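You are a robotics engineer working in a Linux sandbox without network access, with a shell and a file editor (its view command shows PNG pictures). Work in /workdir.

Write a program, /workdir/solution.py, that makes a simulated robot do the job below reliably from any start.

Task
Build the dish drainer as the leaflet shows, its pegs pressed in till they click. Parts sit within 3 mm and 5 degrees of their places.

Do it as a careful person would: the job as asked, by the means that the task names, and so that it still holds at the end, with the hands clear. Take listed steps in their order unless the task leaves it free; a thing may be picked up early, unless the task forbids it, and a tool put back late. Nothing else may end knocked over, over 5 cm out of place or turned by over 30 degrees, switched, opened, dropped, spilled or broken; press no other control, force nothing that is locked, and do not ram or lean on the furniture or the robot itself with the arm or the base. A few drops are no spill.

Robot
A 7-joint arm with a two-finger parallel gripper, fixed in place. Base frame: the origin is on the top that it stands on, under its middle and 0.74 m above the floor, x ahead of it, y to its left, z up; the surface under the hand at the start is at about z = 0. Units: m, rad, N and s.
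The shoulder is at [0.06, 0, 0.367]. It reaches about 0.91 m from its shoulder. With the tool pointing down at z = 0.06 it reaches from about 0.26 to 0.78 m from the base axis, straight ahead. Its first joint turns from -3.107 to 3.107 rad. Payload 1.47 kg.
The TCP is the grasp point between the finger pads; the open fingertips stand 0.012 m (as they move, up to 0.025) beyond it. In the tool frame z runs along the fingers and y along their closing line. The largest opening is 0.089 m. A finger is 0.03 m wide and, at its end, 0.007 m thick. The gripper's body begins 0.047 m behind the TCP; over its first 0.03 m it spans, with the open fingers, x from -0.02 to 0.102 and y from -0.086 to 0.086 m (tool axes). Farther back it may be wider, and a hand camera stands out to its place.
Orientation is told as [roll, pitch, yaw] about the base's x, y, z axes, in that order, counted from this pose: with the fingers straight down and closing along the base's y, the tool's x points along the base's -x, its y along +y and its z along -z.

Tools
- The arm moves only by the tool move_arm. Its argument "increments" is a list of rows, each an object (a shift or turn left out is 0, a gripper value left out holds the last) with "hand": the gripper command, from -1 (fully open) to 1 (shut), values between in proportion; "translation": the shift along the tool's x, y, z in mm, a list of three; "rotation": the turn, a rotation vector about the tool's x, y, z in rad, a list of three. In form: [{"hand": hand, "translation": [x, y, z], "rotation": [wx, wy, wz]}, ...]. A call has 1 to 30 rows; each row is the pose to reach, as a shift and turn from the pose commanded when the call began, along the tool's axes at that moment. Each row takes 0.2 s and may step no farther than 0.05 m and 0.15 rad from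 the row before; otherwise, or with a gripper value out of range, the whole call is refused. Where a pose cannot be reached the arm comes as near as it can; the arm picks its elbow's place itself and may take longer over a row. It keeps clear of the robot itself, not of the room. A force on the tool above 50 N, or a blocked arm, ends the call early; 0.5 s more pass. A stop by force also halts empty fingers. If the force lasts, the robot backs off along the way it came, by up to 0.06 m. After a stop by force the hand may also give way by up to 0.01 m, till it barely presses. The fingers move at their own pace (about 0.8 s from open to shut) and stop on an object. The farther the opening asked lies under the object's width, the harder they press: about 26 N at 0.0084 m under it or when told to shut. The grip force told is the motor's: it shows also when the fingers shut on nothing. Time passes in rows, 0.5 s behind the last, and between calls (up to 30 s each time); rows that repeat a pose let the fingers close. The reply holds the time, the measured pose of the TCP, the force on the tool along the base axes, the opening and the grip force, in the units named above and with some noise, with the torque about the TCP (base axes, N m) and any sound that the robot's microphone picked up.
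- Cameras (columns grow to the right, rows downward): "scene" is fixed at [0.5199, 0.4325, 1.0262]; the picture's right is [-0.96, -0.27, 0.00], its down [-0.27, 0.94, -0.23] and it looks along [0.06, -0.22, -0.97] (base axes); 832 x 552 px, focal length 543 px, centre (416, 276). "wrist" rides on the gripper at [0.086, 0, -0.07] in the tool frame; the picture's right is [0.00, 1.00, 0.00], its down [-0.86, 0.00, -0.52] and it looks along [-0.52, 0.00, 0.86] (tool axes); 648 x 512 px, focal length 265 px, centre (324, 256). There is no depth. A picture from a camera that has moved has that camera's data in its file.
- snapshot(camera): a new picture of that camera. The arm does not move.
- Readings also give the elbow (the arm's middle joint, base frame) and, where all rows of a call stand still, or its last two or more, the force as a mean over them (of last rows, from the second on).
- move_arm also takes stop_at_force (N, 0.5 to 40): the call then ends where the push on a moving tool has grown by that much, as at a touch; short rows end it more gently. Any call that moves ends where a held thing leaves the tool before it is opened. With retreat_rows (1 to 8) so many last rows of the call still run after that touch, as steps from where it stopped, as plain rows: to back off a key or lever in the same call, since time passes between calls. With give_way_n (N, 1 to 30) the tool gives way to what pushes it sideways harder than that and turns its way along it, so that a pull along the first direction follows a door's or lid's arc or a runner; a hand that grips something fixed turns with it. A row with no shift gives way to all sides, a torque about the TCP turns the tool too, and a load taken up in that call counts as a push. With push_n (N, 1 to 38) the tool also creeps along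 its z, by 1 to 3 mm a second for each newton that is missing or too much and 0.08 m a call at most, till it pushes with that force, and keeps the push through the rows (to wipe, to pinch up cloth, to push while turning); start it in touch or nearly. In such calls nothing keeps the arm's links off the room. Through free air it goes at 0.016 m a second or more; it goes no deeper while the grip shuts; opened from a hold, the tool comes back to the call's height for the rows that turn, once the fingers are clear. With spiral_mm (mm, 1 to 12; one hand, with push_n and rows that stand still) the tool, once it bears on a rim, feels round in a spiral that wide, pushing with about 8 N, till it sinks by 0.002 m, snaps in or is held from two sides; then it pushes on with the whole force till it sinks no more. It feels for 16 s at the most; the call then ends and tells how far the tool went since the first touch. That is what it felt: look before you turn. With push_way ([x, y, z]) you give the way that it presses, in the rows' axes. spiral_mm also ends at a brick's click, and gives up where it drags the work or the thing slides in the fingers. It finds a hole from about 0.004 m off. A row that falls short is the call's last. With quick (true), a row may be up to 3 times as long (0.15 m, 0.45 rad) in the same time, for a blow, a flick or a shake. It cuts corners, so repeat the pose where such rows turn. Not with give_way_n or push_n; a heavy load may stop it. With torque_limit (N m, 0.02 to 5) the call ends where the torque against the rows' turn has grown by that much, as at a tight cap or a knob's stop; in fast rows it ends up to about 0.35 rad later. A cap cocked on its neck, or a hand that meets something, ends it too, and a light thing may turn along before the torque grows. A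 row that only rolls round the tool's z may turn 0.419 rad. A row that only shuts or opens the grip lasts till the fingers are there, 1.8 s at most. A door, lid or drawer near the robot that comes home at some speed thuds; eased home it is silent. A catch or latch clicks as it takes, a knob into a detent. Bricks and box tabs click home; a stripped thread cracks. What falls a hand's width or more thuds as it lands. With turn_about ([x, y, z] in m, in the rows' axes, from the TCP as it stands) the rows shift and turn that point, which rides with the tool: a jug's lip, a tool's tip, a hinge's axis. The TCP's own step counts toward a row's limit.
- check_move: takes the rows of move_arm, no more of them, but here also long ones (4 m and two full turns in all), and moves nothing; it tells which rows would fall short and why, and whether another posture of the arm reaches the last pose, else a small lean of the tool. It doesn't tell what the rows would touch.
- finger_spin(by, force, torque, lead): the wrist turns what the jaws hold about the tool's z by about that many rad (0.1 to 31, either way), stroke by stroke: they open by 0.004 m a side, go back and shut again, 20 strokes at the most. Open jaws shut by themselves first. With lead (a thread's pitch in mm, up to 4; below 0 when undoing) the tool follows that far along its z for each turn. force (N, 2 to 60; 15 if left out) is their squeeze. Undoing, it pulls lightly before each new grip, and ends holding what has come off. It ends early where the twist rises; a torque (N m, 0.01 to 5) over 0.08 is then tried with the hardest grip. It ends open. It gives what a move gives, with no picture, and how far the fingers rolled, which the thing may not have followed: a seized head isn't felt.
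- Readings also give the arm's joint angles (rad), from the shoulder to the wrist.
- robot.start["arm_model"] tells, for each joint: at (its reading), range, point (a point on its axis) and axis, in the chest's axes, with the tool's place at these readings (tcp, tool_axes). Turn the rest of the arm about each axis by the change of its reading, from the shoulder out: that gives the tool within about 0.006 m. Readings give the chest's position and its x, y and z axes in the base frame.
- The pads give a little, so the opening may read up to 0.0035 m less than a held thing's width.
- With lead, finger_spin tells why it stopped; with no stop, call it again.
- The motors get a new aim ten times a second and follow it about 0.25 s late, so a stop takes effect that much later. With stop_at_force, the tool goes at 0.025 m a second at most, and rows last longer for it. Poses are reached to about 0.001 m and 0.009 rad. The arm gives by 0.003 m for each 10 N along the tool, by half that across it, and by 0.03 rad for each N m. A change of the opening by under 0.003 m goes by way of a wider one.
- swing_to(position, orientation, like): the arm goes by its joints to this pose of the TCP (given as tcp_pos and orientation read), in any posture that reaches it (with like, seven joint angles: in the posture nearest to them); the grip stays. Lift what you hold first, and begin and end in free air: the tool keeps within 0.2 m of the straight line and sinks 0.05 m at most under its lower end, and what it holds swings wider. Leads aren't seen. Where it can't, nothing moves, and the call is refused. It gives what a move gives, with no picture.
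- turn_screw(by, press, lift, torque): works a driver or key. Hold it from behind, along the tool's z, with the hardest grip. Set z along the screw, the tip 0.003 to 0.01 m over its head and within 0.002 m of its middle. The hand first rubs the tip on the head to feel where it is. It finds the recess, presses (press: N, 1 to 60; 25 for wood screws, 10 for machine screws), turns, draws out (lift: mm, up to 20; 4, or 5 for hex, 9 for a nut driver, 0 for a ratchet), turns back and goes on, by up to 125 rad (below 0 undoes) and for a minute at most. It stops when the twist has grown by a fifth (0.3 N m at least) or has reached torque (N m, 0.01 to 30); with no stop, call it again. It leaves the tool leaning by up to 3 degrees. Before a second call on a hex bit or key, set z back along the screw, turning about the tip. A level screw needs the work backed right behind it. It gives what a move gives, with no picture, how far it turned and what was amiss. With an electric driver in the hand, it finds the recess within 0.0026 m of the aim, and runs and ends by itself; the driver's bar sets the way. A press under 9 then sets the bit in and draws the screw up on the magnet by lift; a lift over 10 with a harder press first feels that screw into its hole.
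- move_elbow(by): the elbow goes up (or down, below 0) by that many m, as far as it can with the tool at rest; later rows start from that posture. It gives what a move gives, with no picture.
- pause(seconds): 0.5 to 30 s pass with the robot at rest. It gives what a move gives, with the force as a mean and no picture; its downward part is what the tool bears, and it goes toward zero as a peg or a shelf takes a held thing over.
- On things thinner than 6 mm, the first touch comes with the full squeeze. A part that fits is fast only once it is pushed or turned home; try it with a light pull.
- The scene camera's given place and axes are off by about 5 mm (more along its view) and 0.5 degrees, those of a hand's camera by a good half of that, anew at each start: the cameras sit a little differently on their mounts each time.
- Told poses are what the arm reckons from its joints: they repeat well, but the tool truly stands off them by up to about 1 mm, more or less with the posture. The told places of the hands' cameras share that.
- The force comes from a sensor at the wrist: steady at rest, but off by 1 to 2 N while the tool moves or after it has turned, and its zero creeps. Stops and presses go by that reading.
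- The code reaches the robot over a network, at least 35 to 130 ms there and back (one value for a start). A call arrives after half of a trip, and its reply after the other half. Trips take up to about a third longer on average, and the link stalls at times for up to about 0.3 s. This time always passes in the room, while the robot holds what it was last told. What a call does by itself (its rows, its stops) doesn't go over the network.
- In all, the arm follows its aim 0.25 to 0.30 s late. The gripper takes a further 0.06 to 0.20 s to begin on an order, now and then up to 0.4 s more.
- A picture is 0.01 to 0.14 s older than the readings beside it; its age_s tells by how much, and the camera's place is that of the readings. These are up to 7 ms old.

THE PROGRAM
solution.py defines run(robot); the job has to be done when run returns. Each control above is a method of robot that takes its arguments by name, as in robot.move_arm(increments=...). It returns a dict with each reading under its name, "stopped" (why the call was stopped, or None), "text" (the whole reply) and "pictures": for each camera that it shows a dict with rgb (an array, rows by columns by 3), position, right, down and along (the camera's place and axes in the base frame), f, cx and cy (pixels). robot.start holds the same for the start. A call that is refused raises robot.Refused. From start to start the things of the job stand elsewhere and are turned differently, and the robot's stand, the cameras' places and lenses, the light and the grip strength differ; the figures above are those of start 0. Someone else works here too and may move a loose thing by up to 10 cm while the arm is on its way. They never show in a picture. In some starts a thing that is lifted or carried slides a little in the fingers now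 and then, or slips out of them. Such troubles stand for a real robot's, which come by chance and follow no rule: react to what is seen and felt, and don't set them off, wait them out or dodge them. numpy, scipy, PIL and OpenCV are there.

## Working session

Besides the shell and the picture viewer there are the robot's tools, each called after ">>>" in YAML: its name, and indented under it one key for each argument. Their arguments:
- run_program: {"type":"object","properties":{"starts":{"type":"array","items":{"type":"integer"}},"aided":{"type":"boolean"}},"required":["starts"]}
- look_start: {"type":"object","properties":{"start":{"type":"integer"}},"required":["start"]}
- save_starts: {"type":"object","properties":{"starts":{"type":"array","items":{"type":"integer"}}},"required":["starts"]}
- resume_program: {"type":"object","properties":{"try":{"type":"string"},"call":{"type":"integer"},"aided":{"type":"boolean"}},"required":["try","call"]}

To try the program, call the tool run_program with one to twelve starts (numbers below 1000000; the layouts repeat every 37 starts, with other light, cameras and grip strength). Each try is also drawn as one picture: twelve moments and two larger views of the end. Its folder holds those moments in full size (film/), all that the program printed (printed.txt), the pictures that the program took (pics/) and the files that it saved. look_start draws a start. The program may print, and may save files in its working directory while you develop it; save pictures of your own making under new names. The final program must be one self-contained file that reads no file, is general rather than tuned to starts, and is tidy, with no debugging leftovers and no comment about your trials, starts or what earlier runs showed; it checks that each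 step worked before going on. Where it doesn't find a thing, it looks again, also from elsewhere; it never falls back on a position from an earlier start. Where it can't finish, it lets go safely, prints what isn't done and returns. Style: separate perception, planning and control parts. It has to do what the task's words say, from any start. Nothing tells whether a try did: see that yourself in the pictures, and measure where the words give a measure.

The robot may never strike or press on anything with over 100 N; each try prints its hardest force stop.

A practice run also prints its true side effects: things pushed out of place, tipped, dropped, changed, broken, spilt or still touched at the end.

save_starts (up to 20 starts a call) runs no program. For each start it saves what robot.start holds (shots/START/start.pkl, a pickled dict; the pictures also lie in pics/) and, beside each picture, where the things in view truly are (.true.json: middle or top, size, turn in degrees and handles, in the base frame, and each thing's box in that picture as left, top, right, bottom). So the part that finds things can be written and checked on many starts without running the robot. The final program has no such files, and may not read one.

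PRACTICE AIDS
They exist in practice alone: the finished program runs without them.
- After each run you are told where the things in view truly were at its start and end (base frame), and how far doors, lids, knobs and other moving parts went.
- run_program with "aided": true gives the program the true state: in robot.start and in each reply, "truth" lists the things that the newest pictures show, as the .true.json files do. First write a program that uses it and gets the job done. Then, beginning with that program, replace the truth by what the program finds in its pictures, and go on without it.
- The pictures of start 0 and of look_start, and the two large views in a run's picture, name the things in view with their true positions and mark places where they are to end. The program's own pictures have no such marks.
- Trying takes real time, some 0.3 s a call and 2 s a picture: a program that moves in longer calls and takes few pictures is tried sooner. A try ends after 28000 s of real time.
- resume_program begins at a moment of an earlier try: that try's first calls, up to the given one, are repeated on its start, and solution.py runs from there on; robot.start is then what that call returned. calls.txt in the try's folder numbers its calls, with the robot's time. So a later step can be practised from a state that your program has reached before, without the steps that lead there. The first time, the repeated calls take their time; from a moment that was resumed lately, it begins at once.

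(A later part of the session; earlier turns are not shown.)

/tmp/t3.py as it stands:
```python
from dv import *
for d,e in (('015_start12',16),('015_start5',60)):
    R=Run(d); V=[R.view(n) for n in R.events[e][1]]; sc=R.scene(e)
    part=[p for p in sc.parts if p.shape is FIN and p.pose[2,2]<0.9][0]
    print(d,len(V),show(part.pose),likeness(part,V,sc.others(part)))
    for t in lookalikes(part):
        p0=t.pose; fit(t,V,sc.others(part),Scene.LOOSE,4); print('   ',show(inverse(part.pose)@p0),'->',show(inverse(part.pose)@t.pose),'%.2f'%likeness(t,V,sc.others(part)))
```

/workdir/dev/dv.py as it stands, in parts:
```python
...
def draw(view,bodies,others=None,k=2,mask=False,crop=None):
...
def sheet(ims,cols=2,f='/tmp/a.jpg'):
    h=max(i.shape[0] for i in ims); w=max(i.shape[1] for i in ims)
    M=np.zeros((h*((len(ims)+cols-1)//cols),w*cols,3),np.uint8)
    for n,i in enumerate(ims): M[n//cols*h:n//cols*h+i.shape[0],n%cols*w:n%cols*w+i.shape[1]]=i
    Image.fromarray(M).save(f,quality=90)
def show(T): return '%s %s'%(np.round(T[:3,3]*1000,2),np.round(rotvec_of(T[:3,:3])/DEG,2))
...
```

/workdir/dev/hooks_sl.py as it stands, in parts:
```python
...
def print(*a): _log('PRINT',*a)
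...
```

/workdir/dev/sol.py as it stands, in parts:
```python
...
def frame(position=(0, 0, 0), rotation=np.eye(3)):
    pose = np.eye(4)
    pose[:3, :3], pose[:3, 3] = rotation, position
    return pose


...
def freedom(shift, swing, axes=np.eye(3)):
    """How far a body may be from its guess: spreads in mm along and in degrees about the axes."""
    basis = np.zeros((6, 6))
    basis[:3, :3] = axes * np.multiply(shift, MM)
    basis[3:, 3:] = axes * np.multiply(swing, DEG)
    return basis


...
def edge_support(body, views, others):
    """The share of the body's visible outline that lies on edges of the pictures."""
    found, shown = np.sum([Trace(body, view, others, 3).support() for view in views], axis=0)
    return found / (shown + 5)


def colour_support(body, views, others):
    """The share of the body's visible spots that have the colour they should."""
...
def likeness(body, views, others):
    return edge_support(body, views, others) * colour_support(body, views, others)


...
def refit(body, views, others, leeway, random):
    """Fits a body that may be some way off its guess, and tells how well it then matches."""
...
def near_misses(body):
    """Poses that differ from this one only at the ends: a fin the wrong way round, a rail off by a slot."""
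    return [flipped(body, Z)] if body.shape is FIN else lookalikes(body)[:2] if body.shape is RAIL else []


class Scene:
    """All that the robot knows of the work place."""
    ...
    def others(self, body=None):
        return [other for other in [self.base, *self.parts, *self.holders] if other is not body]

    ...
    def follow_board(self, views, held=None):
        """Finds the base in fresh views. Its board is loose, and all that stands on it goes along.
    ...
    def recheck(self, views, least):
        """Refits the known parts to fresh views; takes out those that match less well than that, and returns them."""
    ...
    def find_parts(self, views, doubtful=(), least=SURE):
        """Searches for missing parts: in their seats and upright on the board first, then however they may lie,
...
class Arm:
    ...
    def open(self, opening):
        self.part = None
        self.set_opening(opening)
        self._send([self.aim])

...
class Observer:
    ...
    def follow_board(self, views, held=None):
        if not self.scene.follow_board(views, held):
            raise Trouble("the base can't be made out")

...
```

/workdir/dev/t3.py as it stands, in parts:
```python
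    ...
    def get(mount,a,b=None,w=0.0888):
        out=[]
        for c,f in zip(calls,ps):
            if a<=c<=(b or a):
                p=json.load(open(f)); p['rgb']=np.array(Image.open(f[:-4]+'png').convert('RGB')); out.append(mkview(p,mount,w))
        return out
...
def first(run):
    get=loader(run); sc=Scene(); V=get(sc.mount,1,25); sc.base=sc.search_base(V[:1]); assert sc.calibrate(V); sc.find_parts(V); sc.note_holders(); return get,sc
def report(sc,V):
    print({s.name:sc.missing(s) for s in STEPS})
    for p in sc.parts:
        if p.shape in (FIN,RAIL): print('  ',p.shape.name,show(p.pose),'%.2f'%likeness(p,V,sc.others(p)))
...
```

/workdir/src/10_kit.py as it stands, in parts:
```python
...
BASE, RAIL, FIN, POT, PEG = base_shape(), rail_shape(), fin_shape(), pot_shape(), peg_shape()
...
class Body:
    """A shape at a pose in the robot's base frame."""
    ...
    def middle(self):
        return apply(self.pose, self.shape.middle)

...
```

View /workdir/runs/048_start3001/film.png

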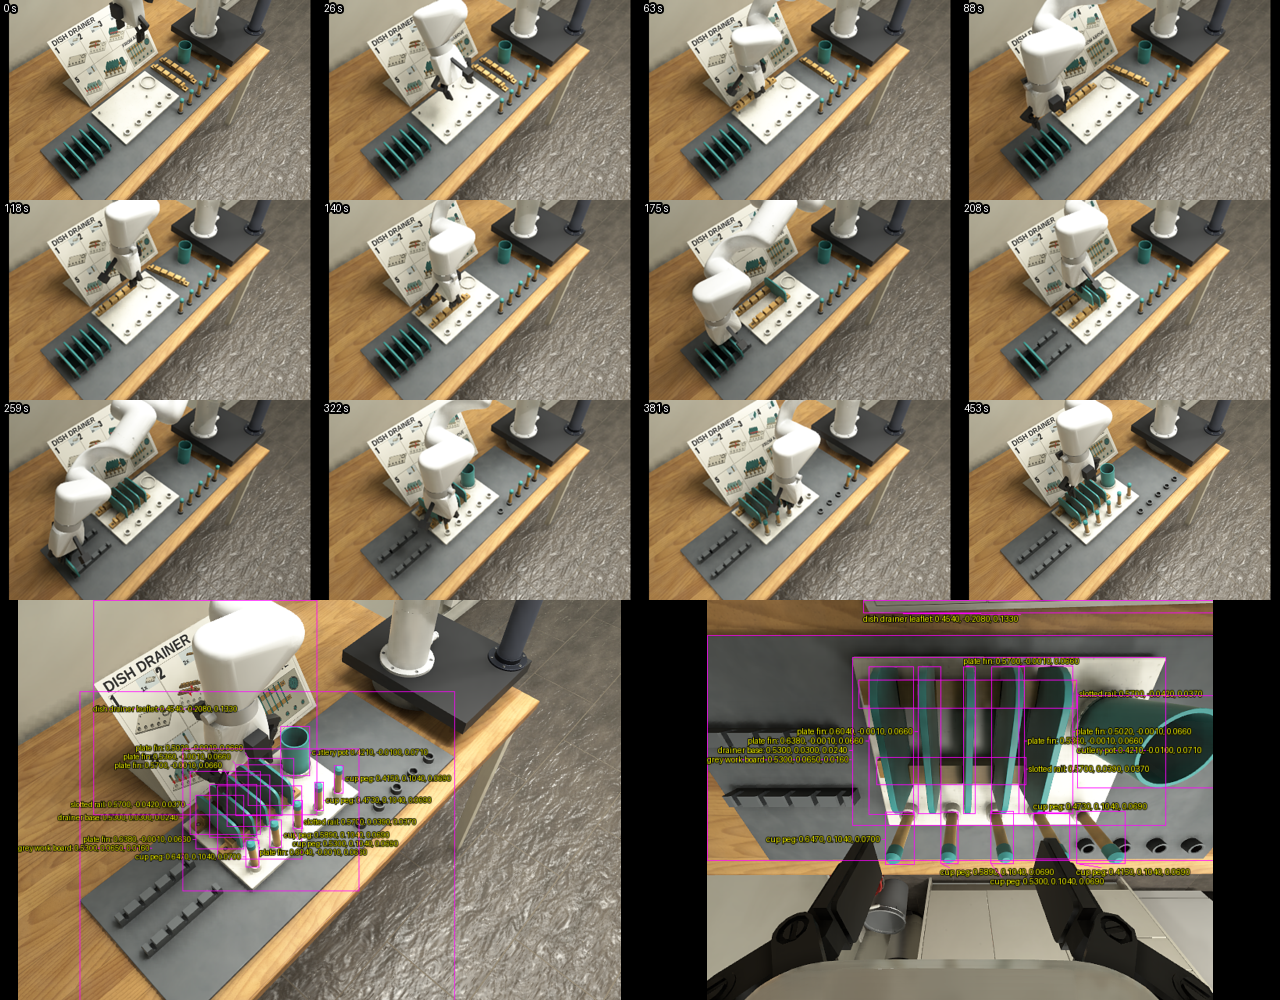

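>>> run_program:
  starts: [3009,3010,3011,3012,3013,3014,3015,3016]
  aided: false

```text
start 3009: the program ran to its end; ended at 440 s after 288 calls; force stops 0; side effects: none; picture: runs/049_start3009/film.png
truly, at the start (base frame, m): slotted rail middle [0.33, -0.02, 0.022], turned -90.0 degrees; slotted rail middle [0.272, -0.02, 0.022], turned -90.0 degrees; plate fin middle [0.87, -0.005, 0.048], turned -180.0 degrees; plate fin middle [0.836, -0.005, 0.048], turned -180.0 degrees; plate fin middle [0.802, -0.005, 0.048], turned -180.0 degrees; plate fin middle [0.768, -0.005, 0.048], turned -180.0 degrees; plate fin middle [0.734, -0.005, 0.048], turned -180.0 degrees; cutlery pot middle [0.198, -0.045, 0.056], turned -180.0 degrees; cup peg middle [0.43, 0.132, 0.054], turned -180.0 degrees; cup peg middle [0.372, 0.132, 0.054], turned -180.0 degrees; cup peg middle [0.314, 0.132, 0.054], turned -180.0 degrees; cup peg middle [0.256, 0.132, 0.054], turned -180.0 degrees; cup peg middle [0.198, 0.132, 0.054], turned -180.0 degrees; drainer base middle [0.53, -0.02, 0.024], turned -180.0 degrees; grey work board middle [0.53, 0.015, 0.016], turned -180.0 degrees; dish drainer leaflet middle [0.595, -0.306, 0.133], turned -172.0 degrees
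truly, at the end (base frame, m): slotted rail middle [0.57, -0.092, 0.037], turned 0.0 degrees; slotted rail middle [0.57, -0.011, 0.037], turned 0.0 degrees; plate fin middle [0.638, -0.052, 0.066], turned 180.0 degrees; plate fin middle [0.604, -0.052, 0.066], turned 180.0 degrees; plate fin middle [0.57, -0.052, 0.066], turned 180.0 degrees; plate fin middle [0.536, -0.051, 0.066], turned 180.0 degrees; plate fin middle [0.502, -0.051, 0.066], turned 180.0 degrees; cutlery pot middle [0.421, -0.06, 0.071], turned 166.0 degrees; cup peg middle [0.646, 0.054, 0.069], turned 166.0 degrees; cup peg middle [0.589, 0.054, 0.069], turned 148.0 degrees; cup peg middle [0.531, 0.054, 0.07], turned 149.0 degrees; cup peg middle [0.473, 0.054, 0.069], turned 149.0 degrees; cup peg middle [0.415, 0.054, 0.069], turned 150.0 degrees; drainer base middle [0.53, -0.02, 0.024], turned -180.0 degrees; grey work board middle [0.53, 0.015, 0.016], turned -180.0 degrees; dish drainer leaflet middle [0.595, -0.306, 0.133], turned -172.0 degrees
The drainer is built.

start 3010: the program ran to its end; ended at 468 s after 315 calls; force stops 0; side effects: none; picture: runs/049_start3010/film.png
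truly, at the start (base frame, m): slotted rail middle [0.33, -0.02, 0.022], turned -90.0 degrees; slotted rail middle [0.272, -0.02, 0.022], turned -90.0 degrees; plate fin middle [0.87, -0.005, 0.048], turned -180.0 degrees; plate fin middle [0.836, -0.005, 0.048], turned -180.0 degrees; plate fin middle [0.802, -0.005, 0.048], turned -180.0 degrees; plate fin middle [0.768, -0.005, 0.048], turned -180.0 degrees; plate fin middle [0.734, -0.005, 0.048], turned -180.0 degrees; cutlery pot middle [0.198, -0.045, 0.056], turned -180.0 degrees; cup peg middle [0.43, 0.132, 0.054], turned -180.0 degrees; cup peg middle [0.372, 0.132, 0.054], turned -180.0 degrees; cup peg middle [0.314, 0.132, 0.054], turned -180.0 degrees; cup peg middle [0.256, 0.132, 0.054], turned -180.0 degrees; cup peg middle [0.198, 0.132, 0.054], turned -180.0 degrees; dish drainer leaflet middle [0.53, -0.305, 0.133], turned 179.0 degrees; drainer base middle [0.53, -0.02, 0.024], turned -180.0 degrees; grey work board middle [0.53, 0.015, 0.016], turned -180.0 degrees
truly, at the end (base frame, m): slotted rail middle [0.57, -0.092, 0.037], turned 0.0 degrees; slotted rail middle [0.57, -0.011, 0.037], turned 0.0 degrees; plate fin middle [0.639, -0.051, 0.066], turned 180.0 degrees; plate fin middle [0.604, -0.051, 0.066], turned 180.0 degrees; plate fin middle [0.57, -0.052, 0.066], turned 180.0 degrees; plate fin middle [0.536, -0.051, 0.066], turned 180.0 degrees; plate fin middle [0.502, -0.051, 0.066], turned 180.0 degrees; cutlery pot middle [0.42, -0.06, 0.071], turned 149.0 degrees; cup peg middle [0.646, 0.054, 0.069], turned 166.0 degrees; cup peg middle [0.589, 0.054, 0.069], turned 149.0 degrees; cup peg middle [0.531, 0.054, 0.069], turned 149.0 degrees; cup peg middle [0.472,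 0.054, 0.069], turned 150.0 degrees; cup peg middle [0.414, 0.054, 0.069], turned 150.0 degrees; drainer base middle [0.53, -0.02, 0.024], turned 180.0 degrees; grey work board middle [0.53, 0.015, 0.016], turned -180.0 degrees; dish drainer leaflet middle [0.53, -0.305, 0.133], turned 179.0 degrees
Looking again: the fin slipped out of the fingers.
The drainer is built.

start 3011: the program ran to its end; ended at 430 s after 284 calls; force stops 0; side effects: none; picture: runs/049_start3011/film.png
truly, at the start (base frame, m): slotted rail middle [0.33, 0.08, 0.022], turned -90.0 degrees; slotted rail middle [0.272, 0.08, 0.022], turned -90.0 degrees; plate fin middle [0.87, 0.095, 0.048], turned -180.0 degrees; plate fin middle [0.836, 0.095, 0.048], turned -180.0 degrees; plate fin middle [0.802, 0.095, 0.048], turned -180.0 degrees; plate fin middle [0.768, 0.095, 0.048], turned -180.0 degrees; plate fin middle [0.734, 0.095, 0.048], turned -180.0 degrees; cutlery pot middle [0.198, 0.055, 0.056], turned -180.0 degrees; cup peg middle [0.43, 0.232, 0.054], turned -180.0 degrees; cup peg middle [0.372, 0.232, 0.054], turned -180.0 degrees; cup peg middle [0.314, 0.232, 0.054], turned -180.0 degrees; cup peg middle [0.256, 0.232, 0.054], turned -180.0 degrees; cup peg middle [0.198, 0.232, 0.054], turned -180.0 degrees; dish drainer leaflet middle [0.49, -0.172, 0.133], turned 178.0 degrees; drainer base middle [0.53, 0.08, 0.024], turned -180.0 degrees; grey work board middle [0.53, 0.115, 0.016], turned -180.0 degrees
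truly, at the end (base frame, m): slotted rail middle [0.57, 0.008, 0.037], turned 180.0 degrees; slotted rail middle [0.57, 0.089, 0.037], turned 0.0 degrees; plate fin middle [0.638, 0.049, 0.066], turned -180.0 degrees; plate fin middle [0.604, 0.049, 0.066], turned -180.0 degrees; plate fin middle [0.57, 0.049, 0.066], turned -180.0 degrees; plate fin middle [0.536, 0.049, 0.066], turned -180.0 degrees; plate fin middle [0.502, 0.049, 0.066], turned -180.0 degrees; cutlery pot middle [0.42, 0.039, 0.071], turned 104.0 degrees; cup peg middle [0.646, 0.154, 0.07], turned 165.0 degrees; cup peg middle [0.589, 0.154, 0.069], turned 165.0 degrees; cup peg middle [0.53, 0.154, 0.069], turned 150.0 degrees; cup peg middle [0.473, 0.154, 0.069], turned 150.0 degrees; cup peg middle [0.415, 0.154, 0.069], turned 151.0 degrees; drainer base middle [0.53, 0.08, 0.024], turned -180.0 degrees; grey work board middle [0.53, 0.115, 0.016], turned -180.0 degrees; dish drainer leaflet middle [0.49, -0.172, 0.133], turned 178.0 degrees
The drainer is built.

start 3012: the program ran to its end; ended at 426 s after 279 calls; force stops 0; side effects: none; picture: runs/049_start3012/film.png
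truly, at the start (base frame, m): slotted rail middle [0.496, 0.306, 0.014], turned 171.0 degrees; slotted rail middle [0.272, 0.08, 0.022], turned -90.0 degrees; plate fin middle [0.87, 0.095, 0.048], turned -180.0 degrees; plate fin middle [0.836, 0.095, 0.048], turned -180.0 degrees; plate fin middle [0.802, 0.095, 0.048], turned -180.0 degrees; plate fin middle [0.768, 0.095, 0.048], turned -180.0 degrees; plate fin middle [0.734, 0.095, 0.048], turned -180.0 degrees; cutlery pot middle [0.198, 0.055, 0.056], turned -180.0 degrees; cup peg middle [0.43, 0.232, 0.054], turned -180.0 degrees; cup peg middle [0.372, 0.232, 0.054], turned -180.0 degrees; cup peg middle [0.314, 0.232, 0.054], turned -180.0 degrees; cup peg middle [0.256, 0.232, 0.054], turned -180.0 degrees; cup peg middle [0.198, 0.232, 0.054], turned -180.0 degrees; drainer base middle [0.53, 0.08, 0.024], turned -180.0 degrees; grey work board middle [0.53, 0.115, 0.016], turned -180.0 degrees
truly, at the end (base frame, m): slotted rail middle [0.571, 0.008, 0.037], turned -180.0 degrees; slotted rail middle [0.57, 0.089, 0.037], turned -180.0 degrees; plate fin middle [0.639, 0.048, 0.066], turned -180.0 degrees; plate fin middle [0.604, 0.049, 0.066], turned -180.0 degrees; plate fin middle [0.571, 0.049, 0.066], turned 180.0 degrees; plate fin middle [0.537, 0.049, 0.066], turned -180.0 degrees; plate fin middle [0.503, 0.049, 0.066], turned -180.0 degrees; cutlery pot middle [0.42, 0.04, 0.071], turned 120.0 degrees; cup peg middle [0.647, 0.154, 0.069], turned 164.0 degrees; cup peg middle [0.589, 0.154, 0.069], turned 164.0 degrees; cup peg middle [0.53, 0.154, 0.069], turned 150.0 degrees; cup peg middle [0.473, 0.154, 0.069], turned 150.0 degrees; cup peg middle [0.415, 0.155, 0.069], turned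 151.0 degrees; drainer base middle [0.53, 0.08, 0.024], turned -180.0 degrees; grey work board middle [0.53, 0.115, 0.016], turned -180.0 degrees; dish drainer leaflet middle [0.53, -0.24, 0.133], turned 180.0 degrees
The drainer is built.

start 3013: the program ran to its end; ended at 424 s after 283 calls; force stops 0; side effects: none; picture: runs/049_start3013/film.png
truly, at the start (base frame, m): slotted rail middle [0.33, 0.03, 0.022], turned -90.0 degrees; slotted rail middle [0.272, 0.03, 0.022], turned -90.0 degrees; plate fin middle [0.87, 0.045, 0.048], turned -180.0 degrees; plate fin middle [0.836, 0.045, 0.048], turned -180.0 degrees; plate fin middle [0.802, 0.045, 0.048], turned -180.0 degrees; plate fin middle [0.768, 0.045, 0.048], turned -180.0 degrees; plate fin middle [0.734, 0.045, 0.048], turned -180.0 degrees; cutlery pot middle [0.198, 0.005, 0.056], turned -180.0 degrees; cup peg middle [0.43, 0.182, 0.054], turned -180.0 degrees; cup peg middle [0.372, 0.182, 0.054], turned -180.0 degrees; cup peg middle [0.314, 0.182, 0.054], turned -180.0 degrees; cup peg middle [0.256, 0.182, 0.054], turned -180.0 degrees; cup peg middle [0.198, 0.182, 0.054], turned -180.0 degrees; grey work board middle [0.53, 0.065, 0.016], turned -180.0 degrees; drainer base middle [0.53, 0.03, 0.024], turned -180.0 degrees
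truly, at the end (base frame, m): slotted rail middle [0.571, -0.041, 0.037], turned -180.0 degrees; slotted rail middle [0.57, 0.039, 0.037], turned 0.0 degrees; plate fin middle [0.638, -0.002, 0.066], turned -180.0 degrees; plate fin middle [0.605, -0.001, 0.066], turned -180.0 degrees; plate fin middle [0.571, -0.001, 0.066], turned -180.0 degrees; plate fin middle [0.537, -0.001, 0.066], turned -180.0 degrees; plate fin middle [0.503, -0.001, 0.066], turned -180.0 degrees; cutlery pot middle [0.421, -0.01, 0.071], turned 135.0 degrees; cup peg middle [0.646, 0.104, 0.07], turned 164.0 degrees; cup peg middle [0.589, 0.104, 0.07], turned 165.0 degrees; cup peg middle [0.53, 0.104, 0.069], turned 164.0 degrees; cup peg middle [0.473, 0.104, 0.069], turned 150.0 degrees; cup peg middle [0.415, 0.104, 0.069], turned 136.0 degrees; drainer base middle [0.53, 0.03, 0.024], turned 180.0 degrees; grey work board middle [0.53, 0.065, 0.016], turned -180.0 degrees; dish drainer leaflet middle [0.633, -0.281, 0.133], turned -167.0 degrees
The drainer is built.

start 3014: the program ran to its end; ended at 469 s after 313 calls; force stops 0; side effects: none; picture: runs/049_start3014/film.png
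truly, at the start (base frame, m): slotted rail middle [0.33, 0.03, 0.022], turned -90.0 degrees; slotted rail middle [0.273, -0.024, 0.022], turned 100.0 degrees; plate fin middle [0.87, 0.045, 0.048], turned -180.0 degrees; plate fin middle [0.836, 0.045, 0.048], turned -180.0 degrees; plate fin middle [0.802, 0.045, 0.048], turned -180.0 degrees; plate fin middle [0.768, 0.045, 0.048], turned -180.0 degrees; plate fin middle [0.734, 0.045, 0.048], turned -180.0 degrees; cutlery pot middle [0.198, 0.005, 0.056], turned -180.0 degrees; cup peg middle [0.43, 0.182, 0.054], turned -180.0 degrees; cup peg middle [0.372, 0.182, 0.054], turned -180.0 degrees; cup peg middle [0.314, 0.182, 0.054], turned -180.0 degrees; cup peg middle [0.256, 0.182, 0.054], turned -180.0 degrees; cup peg middle [0.198, 0.182, 0.054], turned -180.0 degrees; grey work board middle [0.53, 0.065, 0.016], turned -180.0 degrees; drainer base middle [0.53, 0.03, 0.024], turned -180.0 degrees
truly, at the end (base frame, m): slotted rail middle [0.57, -0.042, 0.037], turned 180.0 degrees; slotted rail middle [0.57, 0.039, 0.037], turned 0.0 degrees; plate fin middle [0.638, -0.001, 0.066], turned 180.0 degrees; plate fin middle [0.604, -0.001, 0.066], turned -180.0 degrees; plate fin middle [0.57, -0.001, 0.066], turned 180.0 degrees; plate fin middle [0.536, -0.001, 0.066], turned 180.0 degrees; plate fin middle [0.502, -0.002, 0.066], turned 180.0 degrees; cutlery pot middle [0.421, -0.01, 0.071], turned 135.0 degrees; cup peg middle [0.647, 0.104, 0.069], turned 164.0 degrees; cup peg middle [0.589, 0.104, 0.069], turned 163.0 degrees; cup peg middle [0.531, 0.104, 0.069], turned 164.0 degrees; cup peg middle [0.473, 0.104, 0.069], turned 150.0 degrees; cup peg middle [0.415, 0.104, 0.069], turned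 136.0 degrees; drainer base middle [0.53, 0.03, 0.024], turned -180.0 degrees; grey work board middle [0.53, 0.065, 0.016], turned -180.0 degrees; dish drainer leaflet middle [0.581, -0.272, 0.133], turned 171.0 degrees
Looking again: the rail is not where it was.
The drainer is built.

start 3015: the program ran to its end; ended at 438 s after 287 calls; force stops 0; side effects: none; picture: runs/049_start3015/film.png
truly, at the start (base frame, m): slotted rail middle [0.33, 0.03, 0.022], turned -90.0 degrees; slotted rail middle [0.272, 0.03, 0.022], turned -90.0 degrees; plate fin middle [0.87, 0.045, 0.048], turned -180.0 degrees; plate fin middle [0.836, 0.045, 0.048], turned -180.0 degrees; plate fin middle [0.802, 0.045, 0.048], turned -180.0 degrees; plate fin middle [0.768, 0.045, 0.048], turned -180.0 degrees; plate fin middle [0.734, 0.045, 0.048], turned -180.0 degrees; cutlery pot middle [0.198, 0.005, 0.056], turned -180.0 degrees; cup peg middle [0.43, 0.182, 0.054], turned -180.0 degrees; cup peg middle [0.372, 0.182, 0.054], turned -180.0 degrees; cup peg middle [0.314, 0.182, 0.054], turned -180.0 degrees; cup peg middle [0.256, 0.182, 0.054], turned -180.0 degrees; cup peg middle [0.198, 0.182, 0.054], turned -180.0 degrees; dish drainer leaflet middle [0.525, -0.265, 0.133], turned 177.0 degrees; drainer base middle [0.53, 0.03, 0.024], turned -180.0 degrees; grey work board middle [0.53, 0.065, 0.016], turned -180.0 degrees
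truly, at the end (base frame, m): slotted rail middle [0.57, -0.042, 0.037], turned 180.0 degrees; slotted rail middle [0.57, 0.039, 0.037], turned 0.0 degrees; plate fin middle [0.638, -0.001, 0.066], turned -180.0 degrees; plate fin middle [0.604, -0.001, 0.066], turned -180.0 degrees; plate fin middle [0.57, -0.001, 0.066], turned -180.0 degrees; plate fin middle [0.536, -0.001, 0.066], turned -180.0 degrees; plate fin middle [0.502, -0.001, 0.066], turned -180.0 degrees; cutlery pot middle [0.421, -0.011, 0.071], turned 135.0 degrees; cup peg middle [0.646, 0.104, 0.069], turned 164.0 degrees; cup peg middle [0.589, 0.104, 0.069], turned 163.0 degrees; cup peg middle [0.531, 0.104, 0.069], turned 164.0 degrees; cup peg middle [0.473, 0.104, 0.069], turned 150.0 degrees; cup peg middle [0.415, 0.104, 0.069], turned 136.0 degrees; drainer base middle [0.53, 0.03, 0.024], turned -180.0 degrees; grey work board middle [0.53, 0.065, 0.016], turned -180.0 degrees; dish drainer leaflet middle [0.525, -0.265, 0.133], turned 177.0 degrees
The drainer is built.

start 3016: the program ran to its end; ended at 420 s after 278 calls; force stops 0; side effects: none; picture: runs/049_start3016/film.png
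truly, at the start (base frame, m): slotted rail middle [0.33, -0.02, 0.022], turned -90.0 degrees; slotted rail middle [0.272, -0.02, 0.022], turned -90.0 degrees; plate fin middle [0.87, -0.005, 0.048], turned -180.0 degrees; plate fin middle [0.836, -0.005, 0.048], turned -180.0 degrees; plate fin middle [0.802, -0.005, 0.048], turned -180.0 degrees; plate fin middle [0.768, -0.005, 0.048], turned -180.0 degrees; plate fin middle [0.734, -0.005, 0.048], turned -180.0 degrees; cutlery pot middle [0.198, -0.045, 0.056], turned -180.0 degrees; cup peg middle [0.43, 0.132, 0.054], turned -180.0 degrees; cup peg middle [0.372, 0.132, 0.054], turned -180.0 degrees; cup peg middle [0.314, 0.132, 0.054], turned -180.0 degrees; cup peg middle [0.256, 0.132, 0.054], turned -180.0 degrees; cup peg middle [0.198, 0.132, 0.054], turned -180.0 degrees; drainer base middle [0.53, -0.02, 0.024], turned -180.0 degrees; grey work board middle [0.53, 0.015, 0.016], turned -180.0 degrees
truly, at the end (base frame, m): slotted rail middle [0.57, -0.092, 0.037], turned 0.0 degrees; slotted rail middle [0.571, -0.012, 0.037], turned 0.0 degrees; plate fin middle [0.638, -0.052, 0.066], turned 180.0 degrees; plate fin middle [0.604, -0.052, 0.066], turned 180.0 degrees; plate fin middle [0.571, -0.053, 0.066], turned 180.0 degrees; plate fin middle [0.537, -0.052, 0.066], turned 180.0 degrees; plate fin middle [0.503, -0.052, 0.066], turned 180.0 degrees; cutlery pot middle [0.421, -0.06, 0.071], turned 149.0 degrees; cup peg middle [0.647, 0.054, 0.069], turned 166.0 degrees; cup peg middle [0.588, 0.054, 0.069], turned 150.0 degrees; cup peg middle [0.531, 0.054, 0.07], turned 150.0 degrees; cup peg middle [0.473, 0.054, 0.069], turned 150.0 degrees; cup peg middle [0.415, 0.054, 0.069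], turned 150.0 degrees; drainer base middle [0.53, -0.02, 0.024], turned -180.0 degrees; grey work board middle [0.53, 0.015, 0.016], turned -180.0 degrees; dish drainer leaflet middle [0.539, -0.306, 0.133], turned -169.0 degrees
The drainer is built.
```

```bash
cd /workdir; cmp solution.py runs/049_start3016/solution.py && cmp solution.py runs/048_start3001/solution.py && echo "same file"; head -c 1500 runs/049_start3010/calls.txt; echo; echo ....; for d in runs/048_* runs/049_*; do echo "$d: $(wc -l < $d/calls.txt) calls; heard: $(grep -o -i 'heard[^;|]*' $d/calls.txt | sort | uniq -c | tr '\n' ' ' | cut -c1-200); left: $(grep -c 'left the tool' $d/calls.txt); pics $(ls $d/pics | grep -c png)"; done; cat dev/mont.py; sed -n 1,60p dev/t3.py
```

```text
same file
1 1.2 s move_arm
2 4.8 s swing_to
3 4.9 s snapshot
4 8.0 s swing_to
5 9.6 s move_arm
6 9.6 s snapshot
7 12.3 s swing_to
8 13.1 s move_arm
9 13.2 s snapshot
10 15.0 s swing_to
11 15.0 s snapshot
12 16.2 s move_arm
13 17.7 s swing_to
14 17.8 s snapshot
15 20.4 s swing_to
16 20.5 s snapshot
17 22.8 s swing_to
18 22.9 s snapshot
19 24.8 s swing_to
20 25.8 s move_arm
21 25.9 s snapshot
22 26.8 s move_arm
23 29.9 s swing_to
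24 29.9 s snapshot
25 52.4 s move_arm
26 54.9 s swing_to
27 56.1 s move_arm
28 56.1 s snapshot
29 57.4 s move_arm
30 59.2 s move_arm
31 60.4 s move_arm
32 62.2 s move_arm
33 67.3 s move_arm
34 67.4 s snapshot
35 68.9 s move_arm
36 71.1 s move_arm
37 72.6 s move_arm
38 73.8 s move_arm
39 74.7 s move_arm
40 75.9 s swing_to
41 76.0 s snapshot
42 78.6 s move_arm
43 81.9 s swing_to
44 82.7 s move_arm
45 82.8 s snapshot
46 84.1 s move_arm
47 85.9 s move_arm
48 87.3 s move_arm
49 89.1 s move_arm
50 95.8 s move_arm
51 95.9 s snapshot
52 97.3 s move_arm
53 99.5 s move_arm
54 100.5 s move_arm
55 101.7 s move_arm
56 102.6 s move_arm
57 103.9 s swing_to
58 103.9 s snapshot
59 106.4 s move_arm
60 108.7 s swing_to
61 108.8 s snapshot
62 110.0 s move_arm
63 112.2 s move_arm
64 113.4 s move_arm
65 115.2 s move_arm
66 119.1 s move_arm
67 119.1 s snapshot
68 120.3 s move_arm
69 123.3 s move_arm
70 124.1 s move_arm
71 124.9 s move_arm
72 125.9 s move_arm
73 127.3 s move_arm
74 128.2 s move_arm
75 129.4 s swing_to
76 129.6 s snapshot
77 132.2 s move_arm
78 134.6 s swing_to
79 136.3
....
runs/048_start3001: 307 calls; heard: ; left: 0; pics 63
runs/048_start3002: 283 calls; heard: ; left: 0; pics 55
runs/048_start3003: 286 calls; heard: ; left: 0; pics 54
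runs/048_start3004: 288 calls; heard: ; left: 0; pics 55
runs/048_start3005: 321 calls; heard: ; left: 0; pics 65
runs/048_start3006: 278 calls; heard: ; left: 0; pics 54
runs/048_start3007: 283 calls; heard: ; left: 0; pics 54
runs/048_start3008: 316 calls; heard: ; left: 0; pics 63
runs/049_start3009: 288 calls; heard: ; left: 0; pics 54
runs/049_start3010: 315 calls; heard: ; left: 0; pics 63
runs/049_start3011: 284 calls; heard: ; left: 0; pics 54
runs/049_start3012: 279 calls; heard: ; left: 0; pics 54
runs/049_start3013: 283 calls; heard: ; left: 0; pics 54
runs/049_start3014: 313 calls; heard: ; left: 0; pics 63
runs/049_start3015: 287 calls; heard: ; left: 0; pics 54
runs/049_start3016: 278 calls; heard: ; left: 0; pics 54
import sys
from PIL import Image, ImageDraw
def mont(files,out,cols=2,scale=1.5,crop=None):
    ims=[Image.open(f).convert('RGB') for f in files]
    if crop: ims=[i.crop(crop) for i in ims]
    ims=[i.resize((int(i.width*scale),int(i.height*scale)),Image.LANCZOS) for i in ims]
    w=max(i.width for i in ims); h=max(i.height for i in ims)
    M=Image.new('RGB',(w*cols,h*((len(ims)+cols-1)//cols)))
    for k,(i,f) in enumerate(zip(ims,files)):
        ImageDraw.Draw(i).text((3,3),f[-40:],fill='red'); M.paste(i,(k%cols*w,k//cols*h))
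    M.save(out,quality=92)
if __name__=='__main__':
    mont(sys.argv[4:],sys.argv[1],int(sys.argv[2]),float(sys.argv[3]))
from dv import *
def loader(run):
    d=f'/workdir/runs/{run}'; L=[l.split() for l in open(d+'/calls.txt')]
    calls=[int(l[0]) for l in L if l[3]=='snapshot']; ps=sorted(glob.glob(d+'/pics/*_wrist.json'))[1:]
    def get(mount,a,b=None,w=0.0888):
        out=[]
        for c,f in zip(calls,ps):
            if a<=c<=(b or a):
                p=json.load(open(f)); p['rgb']=np.array(Image.open(f[:-4]+'png').convert('RGB')); out.append(mkview(p,mount,w))
        return out
    return get
def first(run):
    get=loader(run); sc=Scene(); V=get(sc.mount,1,25); sc.base=sc.search_base(V[:1]); assert sc.calibrate(V); sc.find_parts(V); sc.note_holders(); return get,sc
def report(sc,V):
    print({s.name:sc.missing(s) for s in STEPS})
    for p in sc.parts:
        if p.shape in (FIN,RAIL): print('  ',p.shape.name,show(p.pose),'%.2f'%likeness(p,V,sc.others(p)))
if __name__=='__main__':
    get,sc=first('038_start1010')
    ims=[]
    for a,b in ((109,127),(142,160),(206,224),(274,292)):
        V=get(sc.mount,a,b); t=time.time(); sc.follow_board(V); sc.find_parts(V,sc.recheck(V,Scene.CLEAR)); print(a,time.time()-t); report(sc,V)
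        ims+=[draw(V[i],sc.others(),k=1) for i in (1,4,7)]
    sheet(ims,3)
```

View /workdir/runs/049_start3010/film.png

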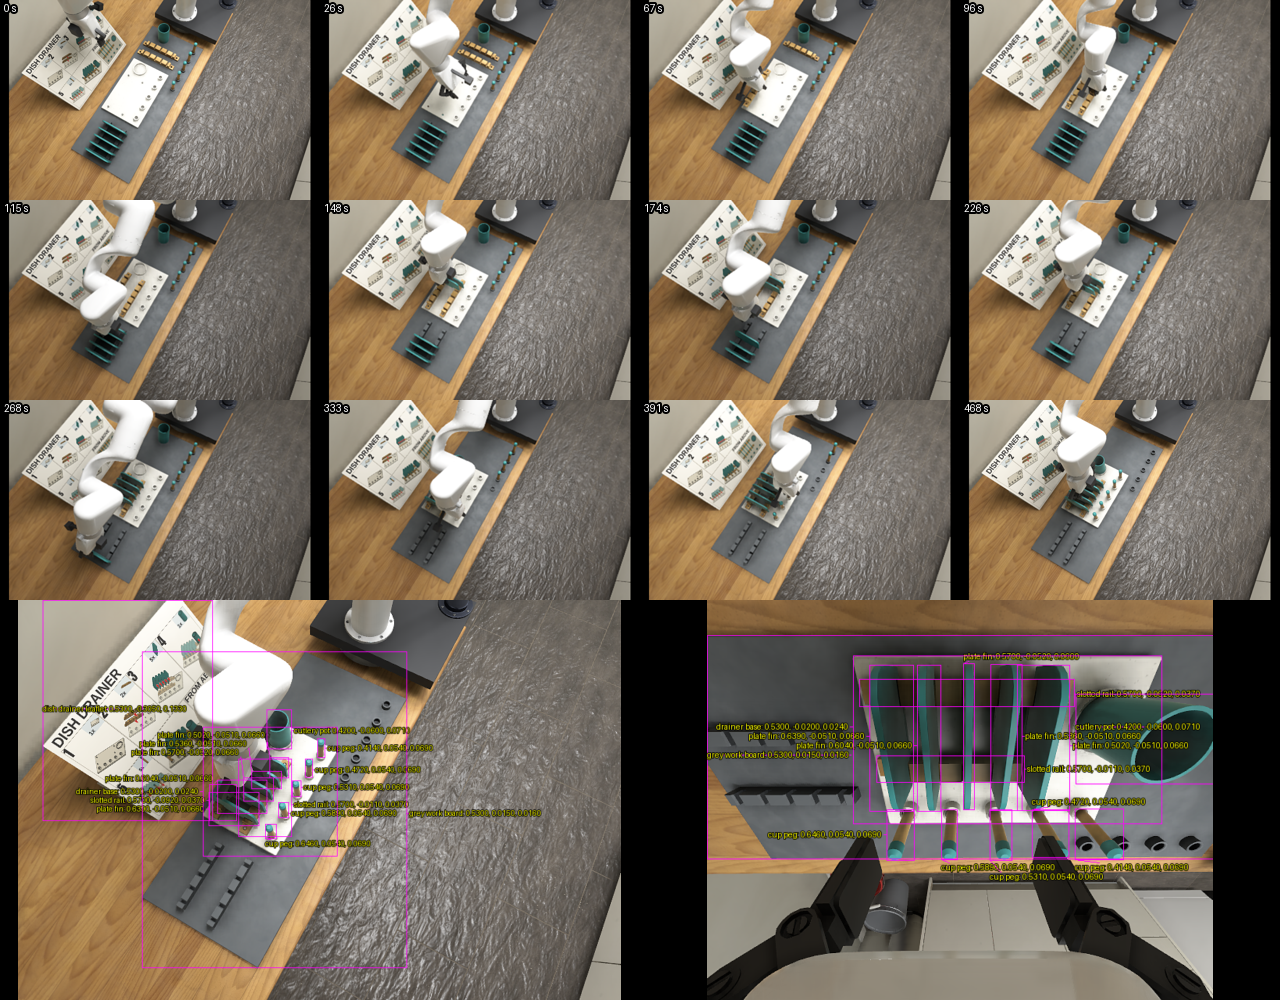

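```bash
cd /workdir/dev; cat > t16.py <<'EOF'
from t3 import *
def snaps(run):
    L=[l.split() for l in open(f'/workdir/runs/{run}/calls.txt')]
    return L,[int(l[0]) for l in L if l[3]=='snapshot']
ims=[]
for run in ('048_start3001','048_start3005','048_start3008','049_start3014','049_start3010'):
    L,S=snaps(run); get,sc=first(run)
    k=next(i for i in range(10,len(S)-8) if S[i+7]-S[i]<=21)
    while S[k+8]-S[k+1]<=21 and S[k+8]-S[k+1]<=S[k+7]-S[k]+1 and L[S[k+8]-2][3]=='swing_to' and S[k+8]-S[k+7]<=3: k+=1
    print(run,'second survey calls',S[k:k+8],'t',L[S[k]-1][1])
    V0=get(sc.mount,1,25); print(' before'); report(sc,V0)
    V=get(sc.mount,S[k],S[k+7]); sc.follow_board(V); sc.find_parts(V,sc.recheck(V,Scene.CLEAR)); print(' after'); report(sc,V)
    i=1 if run.endswith('3010') else 4
    ims+=[V0[i+1].raw,V[i].raw]
sheet([cv2.resize(i,None,fx=0.6,fy=0.6,interpolation=cv2.INTER_AREA) for i in ims],4)
EOF
./py t16.py | grep -v "fin \[ *[78]"; cd ..; for d in runs/048_* runs/049_*; do echo -n "$(basename $d) "; awk '{c[$4]++} END{for(k in c) printf "%s=%d ",k,c[k]; print ""}' $d/calls.txt; done
```

```text
048_start3001 second survey calls [42, 46, 51, 54, 56, 59, 61, 63] t 72.0
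 before
{'rail': 0, 'fin': 0, 'pot': 0, 'peg': 0}
   rail [272.29  30.37   7.03] [ 0.66  0.62 89.91] 0.75
   rail [330.39  30.28   7.04] [ 0.26  0.17 89.93] 0.74
 after
{'rail': 0, 'fin': 0, 'pot': 0, 'peg': 0}
   rail [571.09 -42.21  22.65] [-0.29  0.05 -0.3 ] 0.70
   rail [327.37  17.9    7.24] [ -0.06  -0.13 103.3 ] 0.52
048_start3005 second survey calls [33, 36, 38, 41, 43, 45, 48, 51] t 59.0
 before
{'rail': 0, 'fin': 0, 'pot': 0, 'peg': 0}
   rail [271.89  80.18   7.35] [ 0.58  0.68 89.95] 0.76
   rail [330.05  80.14   7.31] [ 0.23  0.17 89.9 ] 0.75
 after
{'rail': 0, 'fin': 0, 'pot': 0, 'peg': 0}
   rail [271.86  80.13   7.11] [ 0.53  0.51 89.94] 0.76
   rail [320.67  51.54   7.13] [ 0.66  0.57 89.6 ] 0.77
048_start3008 second survey calls [34, 37, 39, 42, 44, 46, 49, 52] t 63.5
 before
{'rail': 0, 'fin': 0, 'pot': 0, 'peg': 0}
   rail [271.9   29.99   7.13] [ 0.17  0.25 89.91] 0.72
   rail [329.92  29.99   7.02] [ 0.26  0.24 89.89] 0.72
 after
{'rail': 0, 'fin': 0, 'pot': 0, 'peg': 0}
   rail [271.88  30.14   7.3 ] [ 0.59  0.75 89.96] 0.75
   rail [352.77  10.56   7.18] [ 0.59  0.39 88.32] 0.73
049_start3014 second survey calls [41, 45, 50, 53, 55, 58, 60, 62] t 78.6
 before
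{'rail': 0, 'fin': 0, 'pot': 0, 'peg': 0}
   rail [273.74 -23.66   7.11] [ 0.25  0.34 99.68] 0.64
   rail [330.69  30.44   7.21] [ 0.28  0.3  90.04] 0.64
 after
{'rail': 0, 'fin': 0, 'pot': 0, 'peg': 0}
   rail [570.84 -40.82  21.92] [-0.19  0.36  0.13] 0.60
   rail [273.06 -23.98   6.83] [ 0.65  0.53 99.62] 0.54
049_start3010 second survey calls [112, 115, 117, 120, 122, 124, 127, 130] t 182.1
 before
{'rail': 0, 'fin': 0, 'pot': 0, 'peg': 0}
   rail [329.02 -19.41   8.19] [ 0.21  0.35 90.15] 0.75
   rail [271.17 -19.54   8.34] [ 0.22  0.25 90.17] 0.74
 after
{'rail': 0, 'fin': 0, 'pot': 0, 'peg': 0}
   fin [535.17 -50.5   34.69] [ 0.18 -0.1   0.26] 0.82
   fin [500.92 -50.33  34.72] [0.04 0.23 0.18] 0.66
   rail [568.83 -10.39  22.37] [0.47 0.21 0.16] 0.74
   rail [569.07 -90.58  22.22] [0.07 0.1  0.17] 0.72
048_start3001 swing_to=47 move_arm=199 snapshot=61 
048_start3002 swing_to=38 move_arm=192 snapshot=53 
048_start3003 swing_to=38 move_arm=196 snapshot=52 
048_start3004 swing_to=38 move_arm=197 snapshot=53 
048_start3005 swing_to=48 move_arm=210 snapshot=63 
048_start3006 swing_to=38 move_arm=188 snapshot=52 
048_start3007 swing_to=38 move_arm=193 snapshot=52 
048_start3008 swing_to=47 move_arm=208 snapshot=61 
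049_start3009 swing_to=38 move_arm=198 snapshot=52 
049_start3010 swing_to=47 move_arm=207 snapshot=61 
049_start3011 swing_to=38 move_arm=194 snapshot=52 
049_start3012 swing_to=38 move_arm=189 snapshot=52 
049_start3013 swing_to=38 move_arm=193 snapshot=52 
049_start3014 swing_to=47 move_arm=205 snapshot=61 
049_start3015 swing_to=38 move_arm=197 snapshot=52 
049_start3016 swing_to=38 move_arm=188 snapshot=52 
```

```bash
cd /workdir/dev; cat > t17.py <<'EOF'
from t3 import *
ims=[]
for run,a,b in (('048_start3001',50,70),('049_start3014',49,69),('049_start3010',111,131)):
    get,sc=first(run); V0=get(sc.mount,1,25); V=get(sc.mount,a,b); print(run,len(V))
    sc.follow_board(V); sc.find_parts(V,sc.recheck(V,Scene.CLEAR)); report(sc,V)
    i=1 if run.endswith('3010') else 4
    ims+=[V0[i+1].raw,V[i].raw]
sheet([cv2.resize(i,None,fx=0.75,fy=0.75,interpolation=cv2.INTER_AREA) for i in ims],2)
EOF
./py t17.py; sed -n 93,113p ../runs/049_start3010/calls.txt | tr '\n' ';'
```

```text
048_start3001 8
{'rail': 0, 'fin': 0, 'pot': 0, 'peg': 0}
   fin [735.04  44.41  16.59] [-0.04 -0.42 -0.15] 0.83
   fin [769.18  44.35  16.6 ] [ 0.05 -0.33  0.  ] 0.78
   fin [803.41  44.2   17.14] [-0.01 -0.59  0.03] 0.77
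   fin [836.82  44.26  18.48] [-0.2  -0.28 -0.05] 0.82
   fin [870.82  44.14  18.22] [-0.18 -0.36 -0.11] 0.85
   rail [327.12  17.97   7.33] [  0.27   0.65 103.39] 0.73
   rail [570.99 -42.24  22.6 ] [-0.36  0.08 -0.31] 0.76
049_start3014 8
{'rail': 0, 'fin': 0, 'pot': 0, 'peg': 0}
   fin [734.65  45.45  15.9 ] [-0.02 -0.18  0.08] 0.71
   fin [768.87  45.68  15.79] [ 0.11 -0.31  0.05] 0.70
   fin [802.95  45.76  16.45] [ 0.03 -0.49  0.  ] 0.77
   fin [836.47  45.9   15.68] [-0.4   0.19  0.09] 0.78
   fin [870.76  45.97  15.18] [-0.49  0.05 -0.08] 0.82
   rail [273.75 -23.61   7.38] [ 0.12  0.37 99.73] 0.63
   rail [571.14 -41.12  22.08] [-0.63  0.03  0.09] 0.65
049_start3010 8
{'rail': 0, 'fin': 0, 'pot': 0, 'peg': 0}
   fin [835.11  -3.58  17.27] [-0.36 -0.05  0.06] 0.83
   fin [868.99  -3.61  16.85] [-0.18 -0.01  0.02] 0.85
   fin [535.17 -50.5   34.69] [ 0.18 -0.1   0.26] 0.82
   fin [500.92 -50.33  34.72] [0.04 0.23 0.18] 0.66
   rail [568.83 -10.39  22.37] [0.47 0.21 0.16] 0.74
   rail [569.07 -90.58  22.22] [0.07 0.1  0.17] 0.72
   fin [801.71  -4.28  25.59] [  0.09 -16.71   0.27] 0.82
93 156.3 s move_arm;94 157.2 s move_arm;95 158.2 s swing_to;96 158.3 s snapshot;97 161.2 s move_arm;98 163.2 s swing_to;99 164.1 s move_arm;100 164.2 s snapshot;101 165.4 s move_arm;102 167.2 s move_arm;103 168.2 s move_arm;104 169.2 s move_arm;105 171.0 s move_arm;106 173.4 s move_arm;107 174.4 s move_arm;108 175.7 s move_arm;109 178.0 s move_arm;110 179.5 s move_arm;111 182.0 s swing_to;112 182.1 s snapshot;113 184.8 s swing_to;
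```

View /tmp/a.jpg

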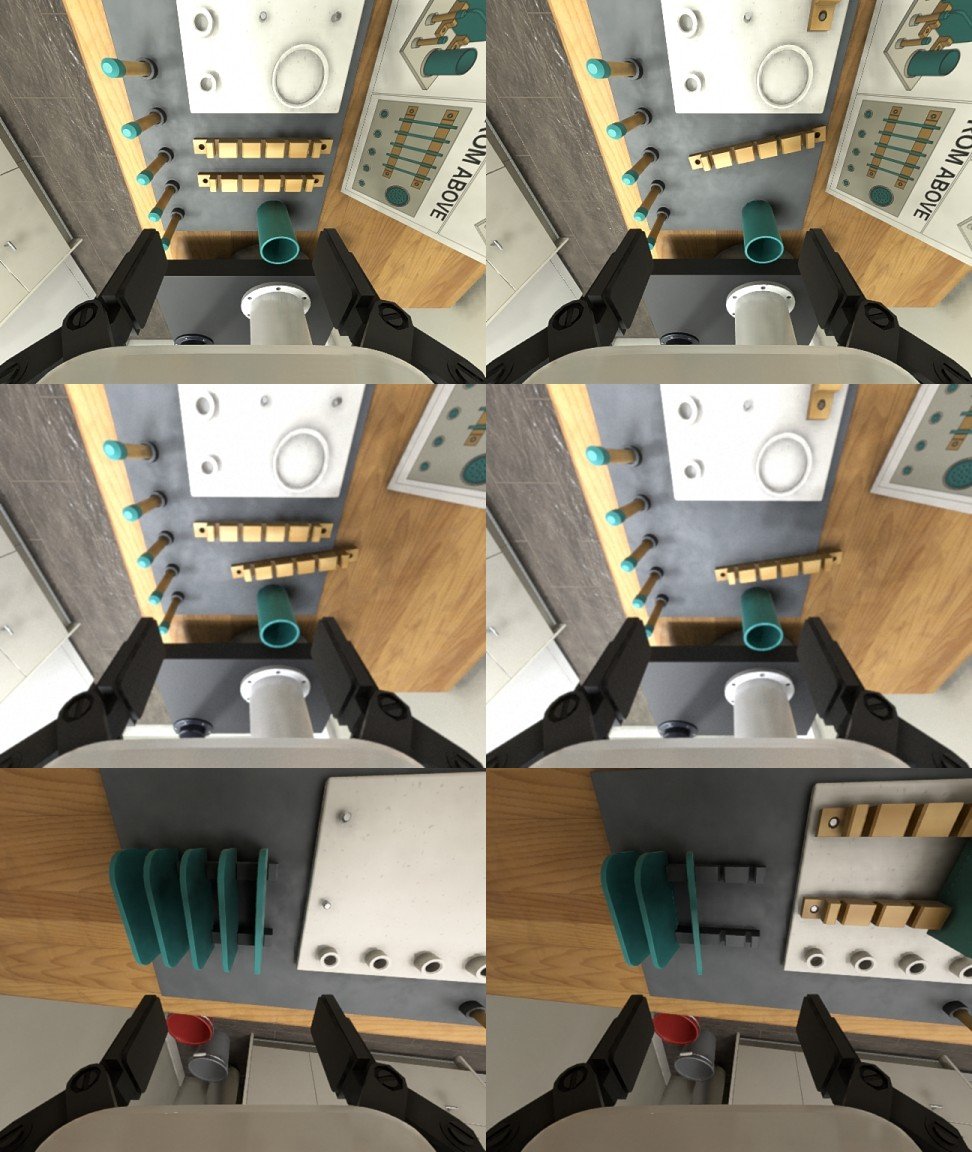

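```bash
cd /workdir/dev; cat > t18.py <<'EOF'
from t3 import *
run='049_start3014'
print(''.join(l.strip()+'; ' for l in open(f'/workdir/runs/{run}/calls.txt').readlines()[38:80]))
get,sc=first(run)
rails=[p for p in sc.parts if p.shape is RAIL]
r=min(rails,key=lambda p:p.middle[0]); o=[p for p in rails if p is not r][0]
o.pose=frame((0.571,-0.041,0.022))
L=[l.split() for l in open(f'/workdir/runs/{run}/calls.txt')]; S=[int(l[0]) for l in L if l[3]=='snapshot']
ims=[]
for c in (45,[s for s in S if s>69][0]):
    V=get(sc.mount,c,w=0.038); b=Body(RAIL,r.pose); kn=sc.others(r)
    s=refit(b,V,kn,freedom((2, 2, 0.7), (0.7, 0.7, 1.5)),np.random.default_rng(0))
    print(c,'score %.2f edge %.2f colour %.2f'%(s,edge_support(b,V,kn),colour_support(b,V,kn)),show(b.pose),[round(likeness(x,V,kn),2) for x in near_misses(b)])
    ims+=[V[0].raw,draw(V[0],[b],kn,k=1)]
sheet(ims,2,'/tmp/b.jpg')
EOF
./py t18.py
```

```text
39 77.3 s move_arm; 40 78.5 s swing_to; 41 78.6 s snapshot; 42 80.9 s move_arm; 43 83.8 s swing_to; 44 84.7 s move_arm; 45 84.8 s snapshot; 46 86.1 s move_arm; 47 88.5 s move_arm; 48 90.0 s move_arm; 49 93.2 s swing_to; 50 93.3 s snapshot; 51 96.1 s swing_to; 52 97.1 s move_arm; 53 97.2 s snapshot; 54 99.1 s swing_to; 55 99.2 s snapshot; 56 100.7 s move_arm; 57 102.2 s swing_to; 58 102.3 s snapshot; 59 105.0 s swing_to; 60 105.2 s snapshot; 61 107.7 s swing_to; 62 107.8 s snapshot; 63 110.5 s swing_to; 64 112.3 s move_arm; 65 112.4 s snapshot; 66 113.4 s move_arm; 67 116.5 s swing_to; 68 116.7 s snapshot; 69 122.4 s move_arm; 70 125.4 s swing_to; 71 126.9 s move_arm; 72 127.0 s snapshot; 73 128.3 s move_arm; 74 130.1 s move_arm; 75 131.4 s move_arm; 76 133.2 s move_arm; 77 139.1 s move_arm; 78 139.2 s snapshot; 79 140.6 s move_arm; 80 141.4 s move_arm; 
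45 score 0.62 edge 0.70 colour 0.88 [271.65 -24.46   6.46] [ 2.44  3.06 99.69] [np.float64(0.53), np.float64(0.68)]
72 score 0.54 edge 0.61 colour 0.89 [273.66 -24.19   6.92] [ 0.47  0.33 99.59] [np.float64(0.44), np.float64(0.52)]
```

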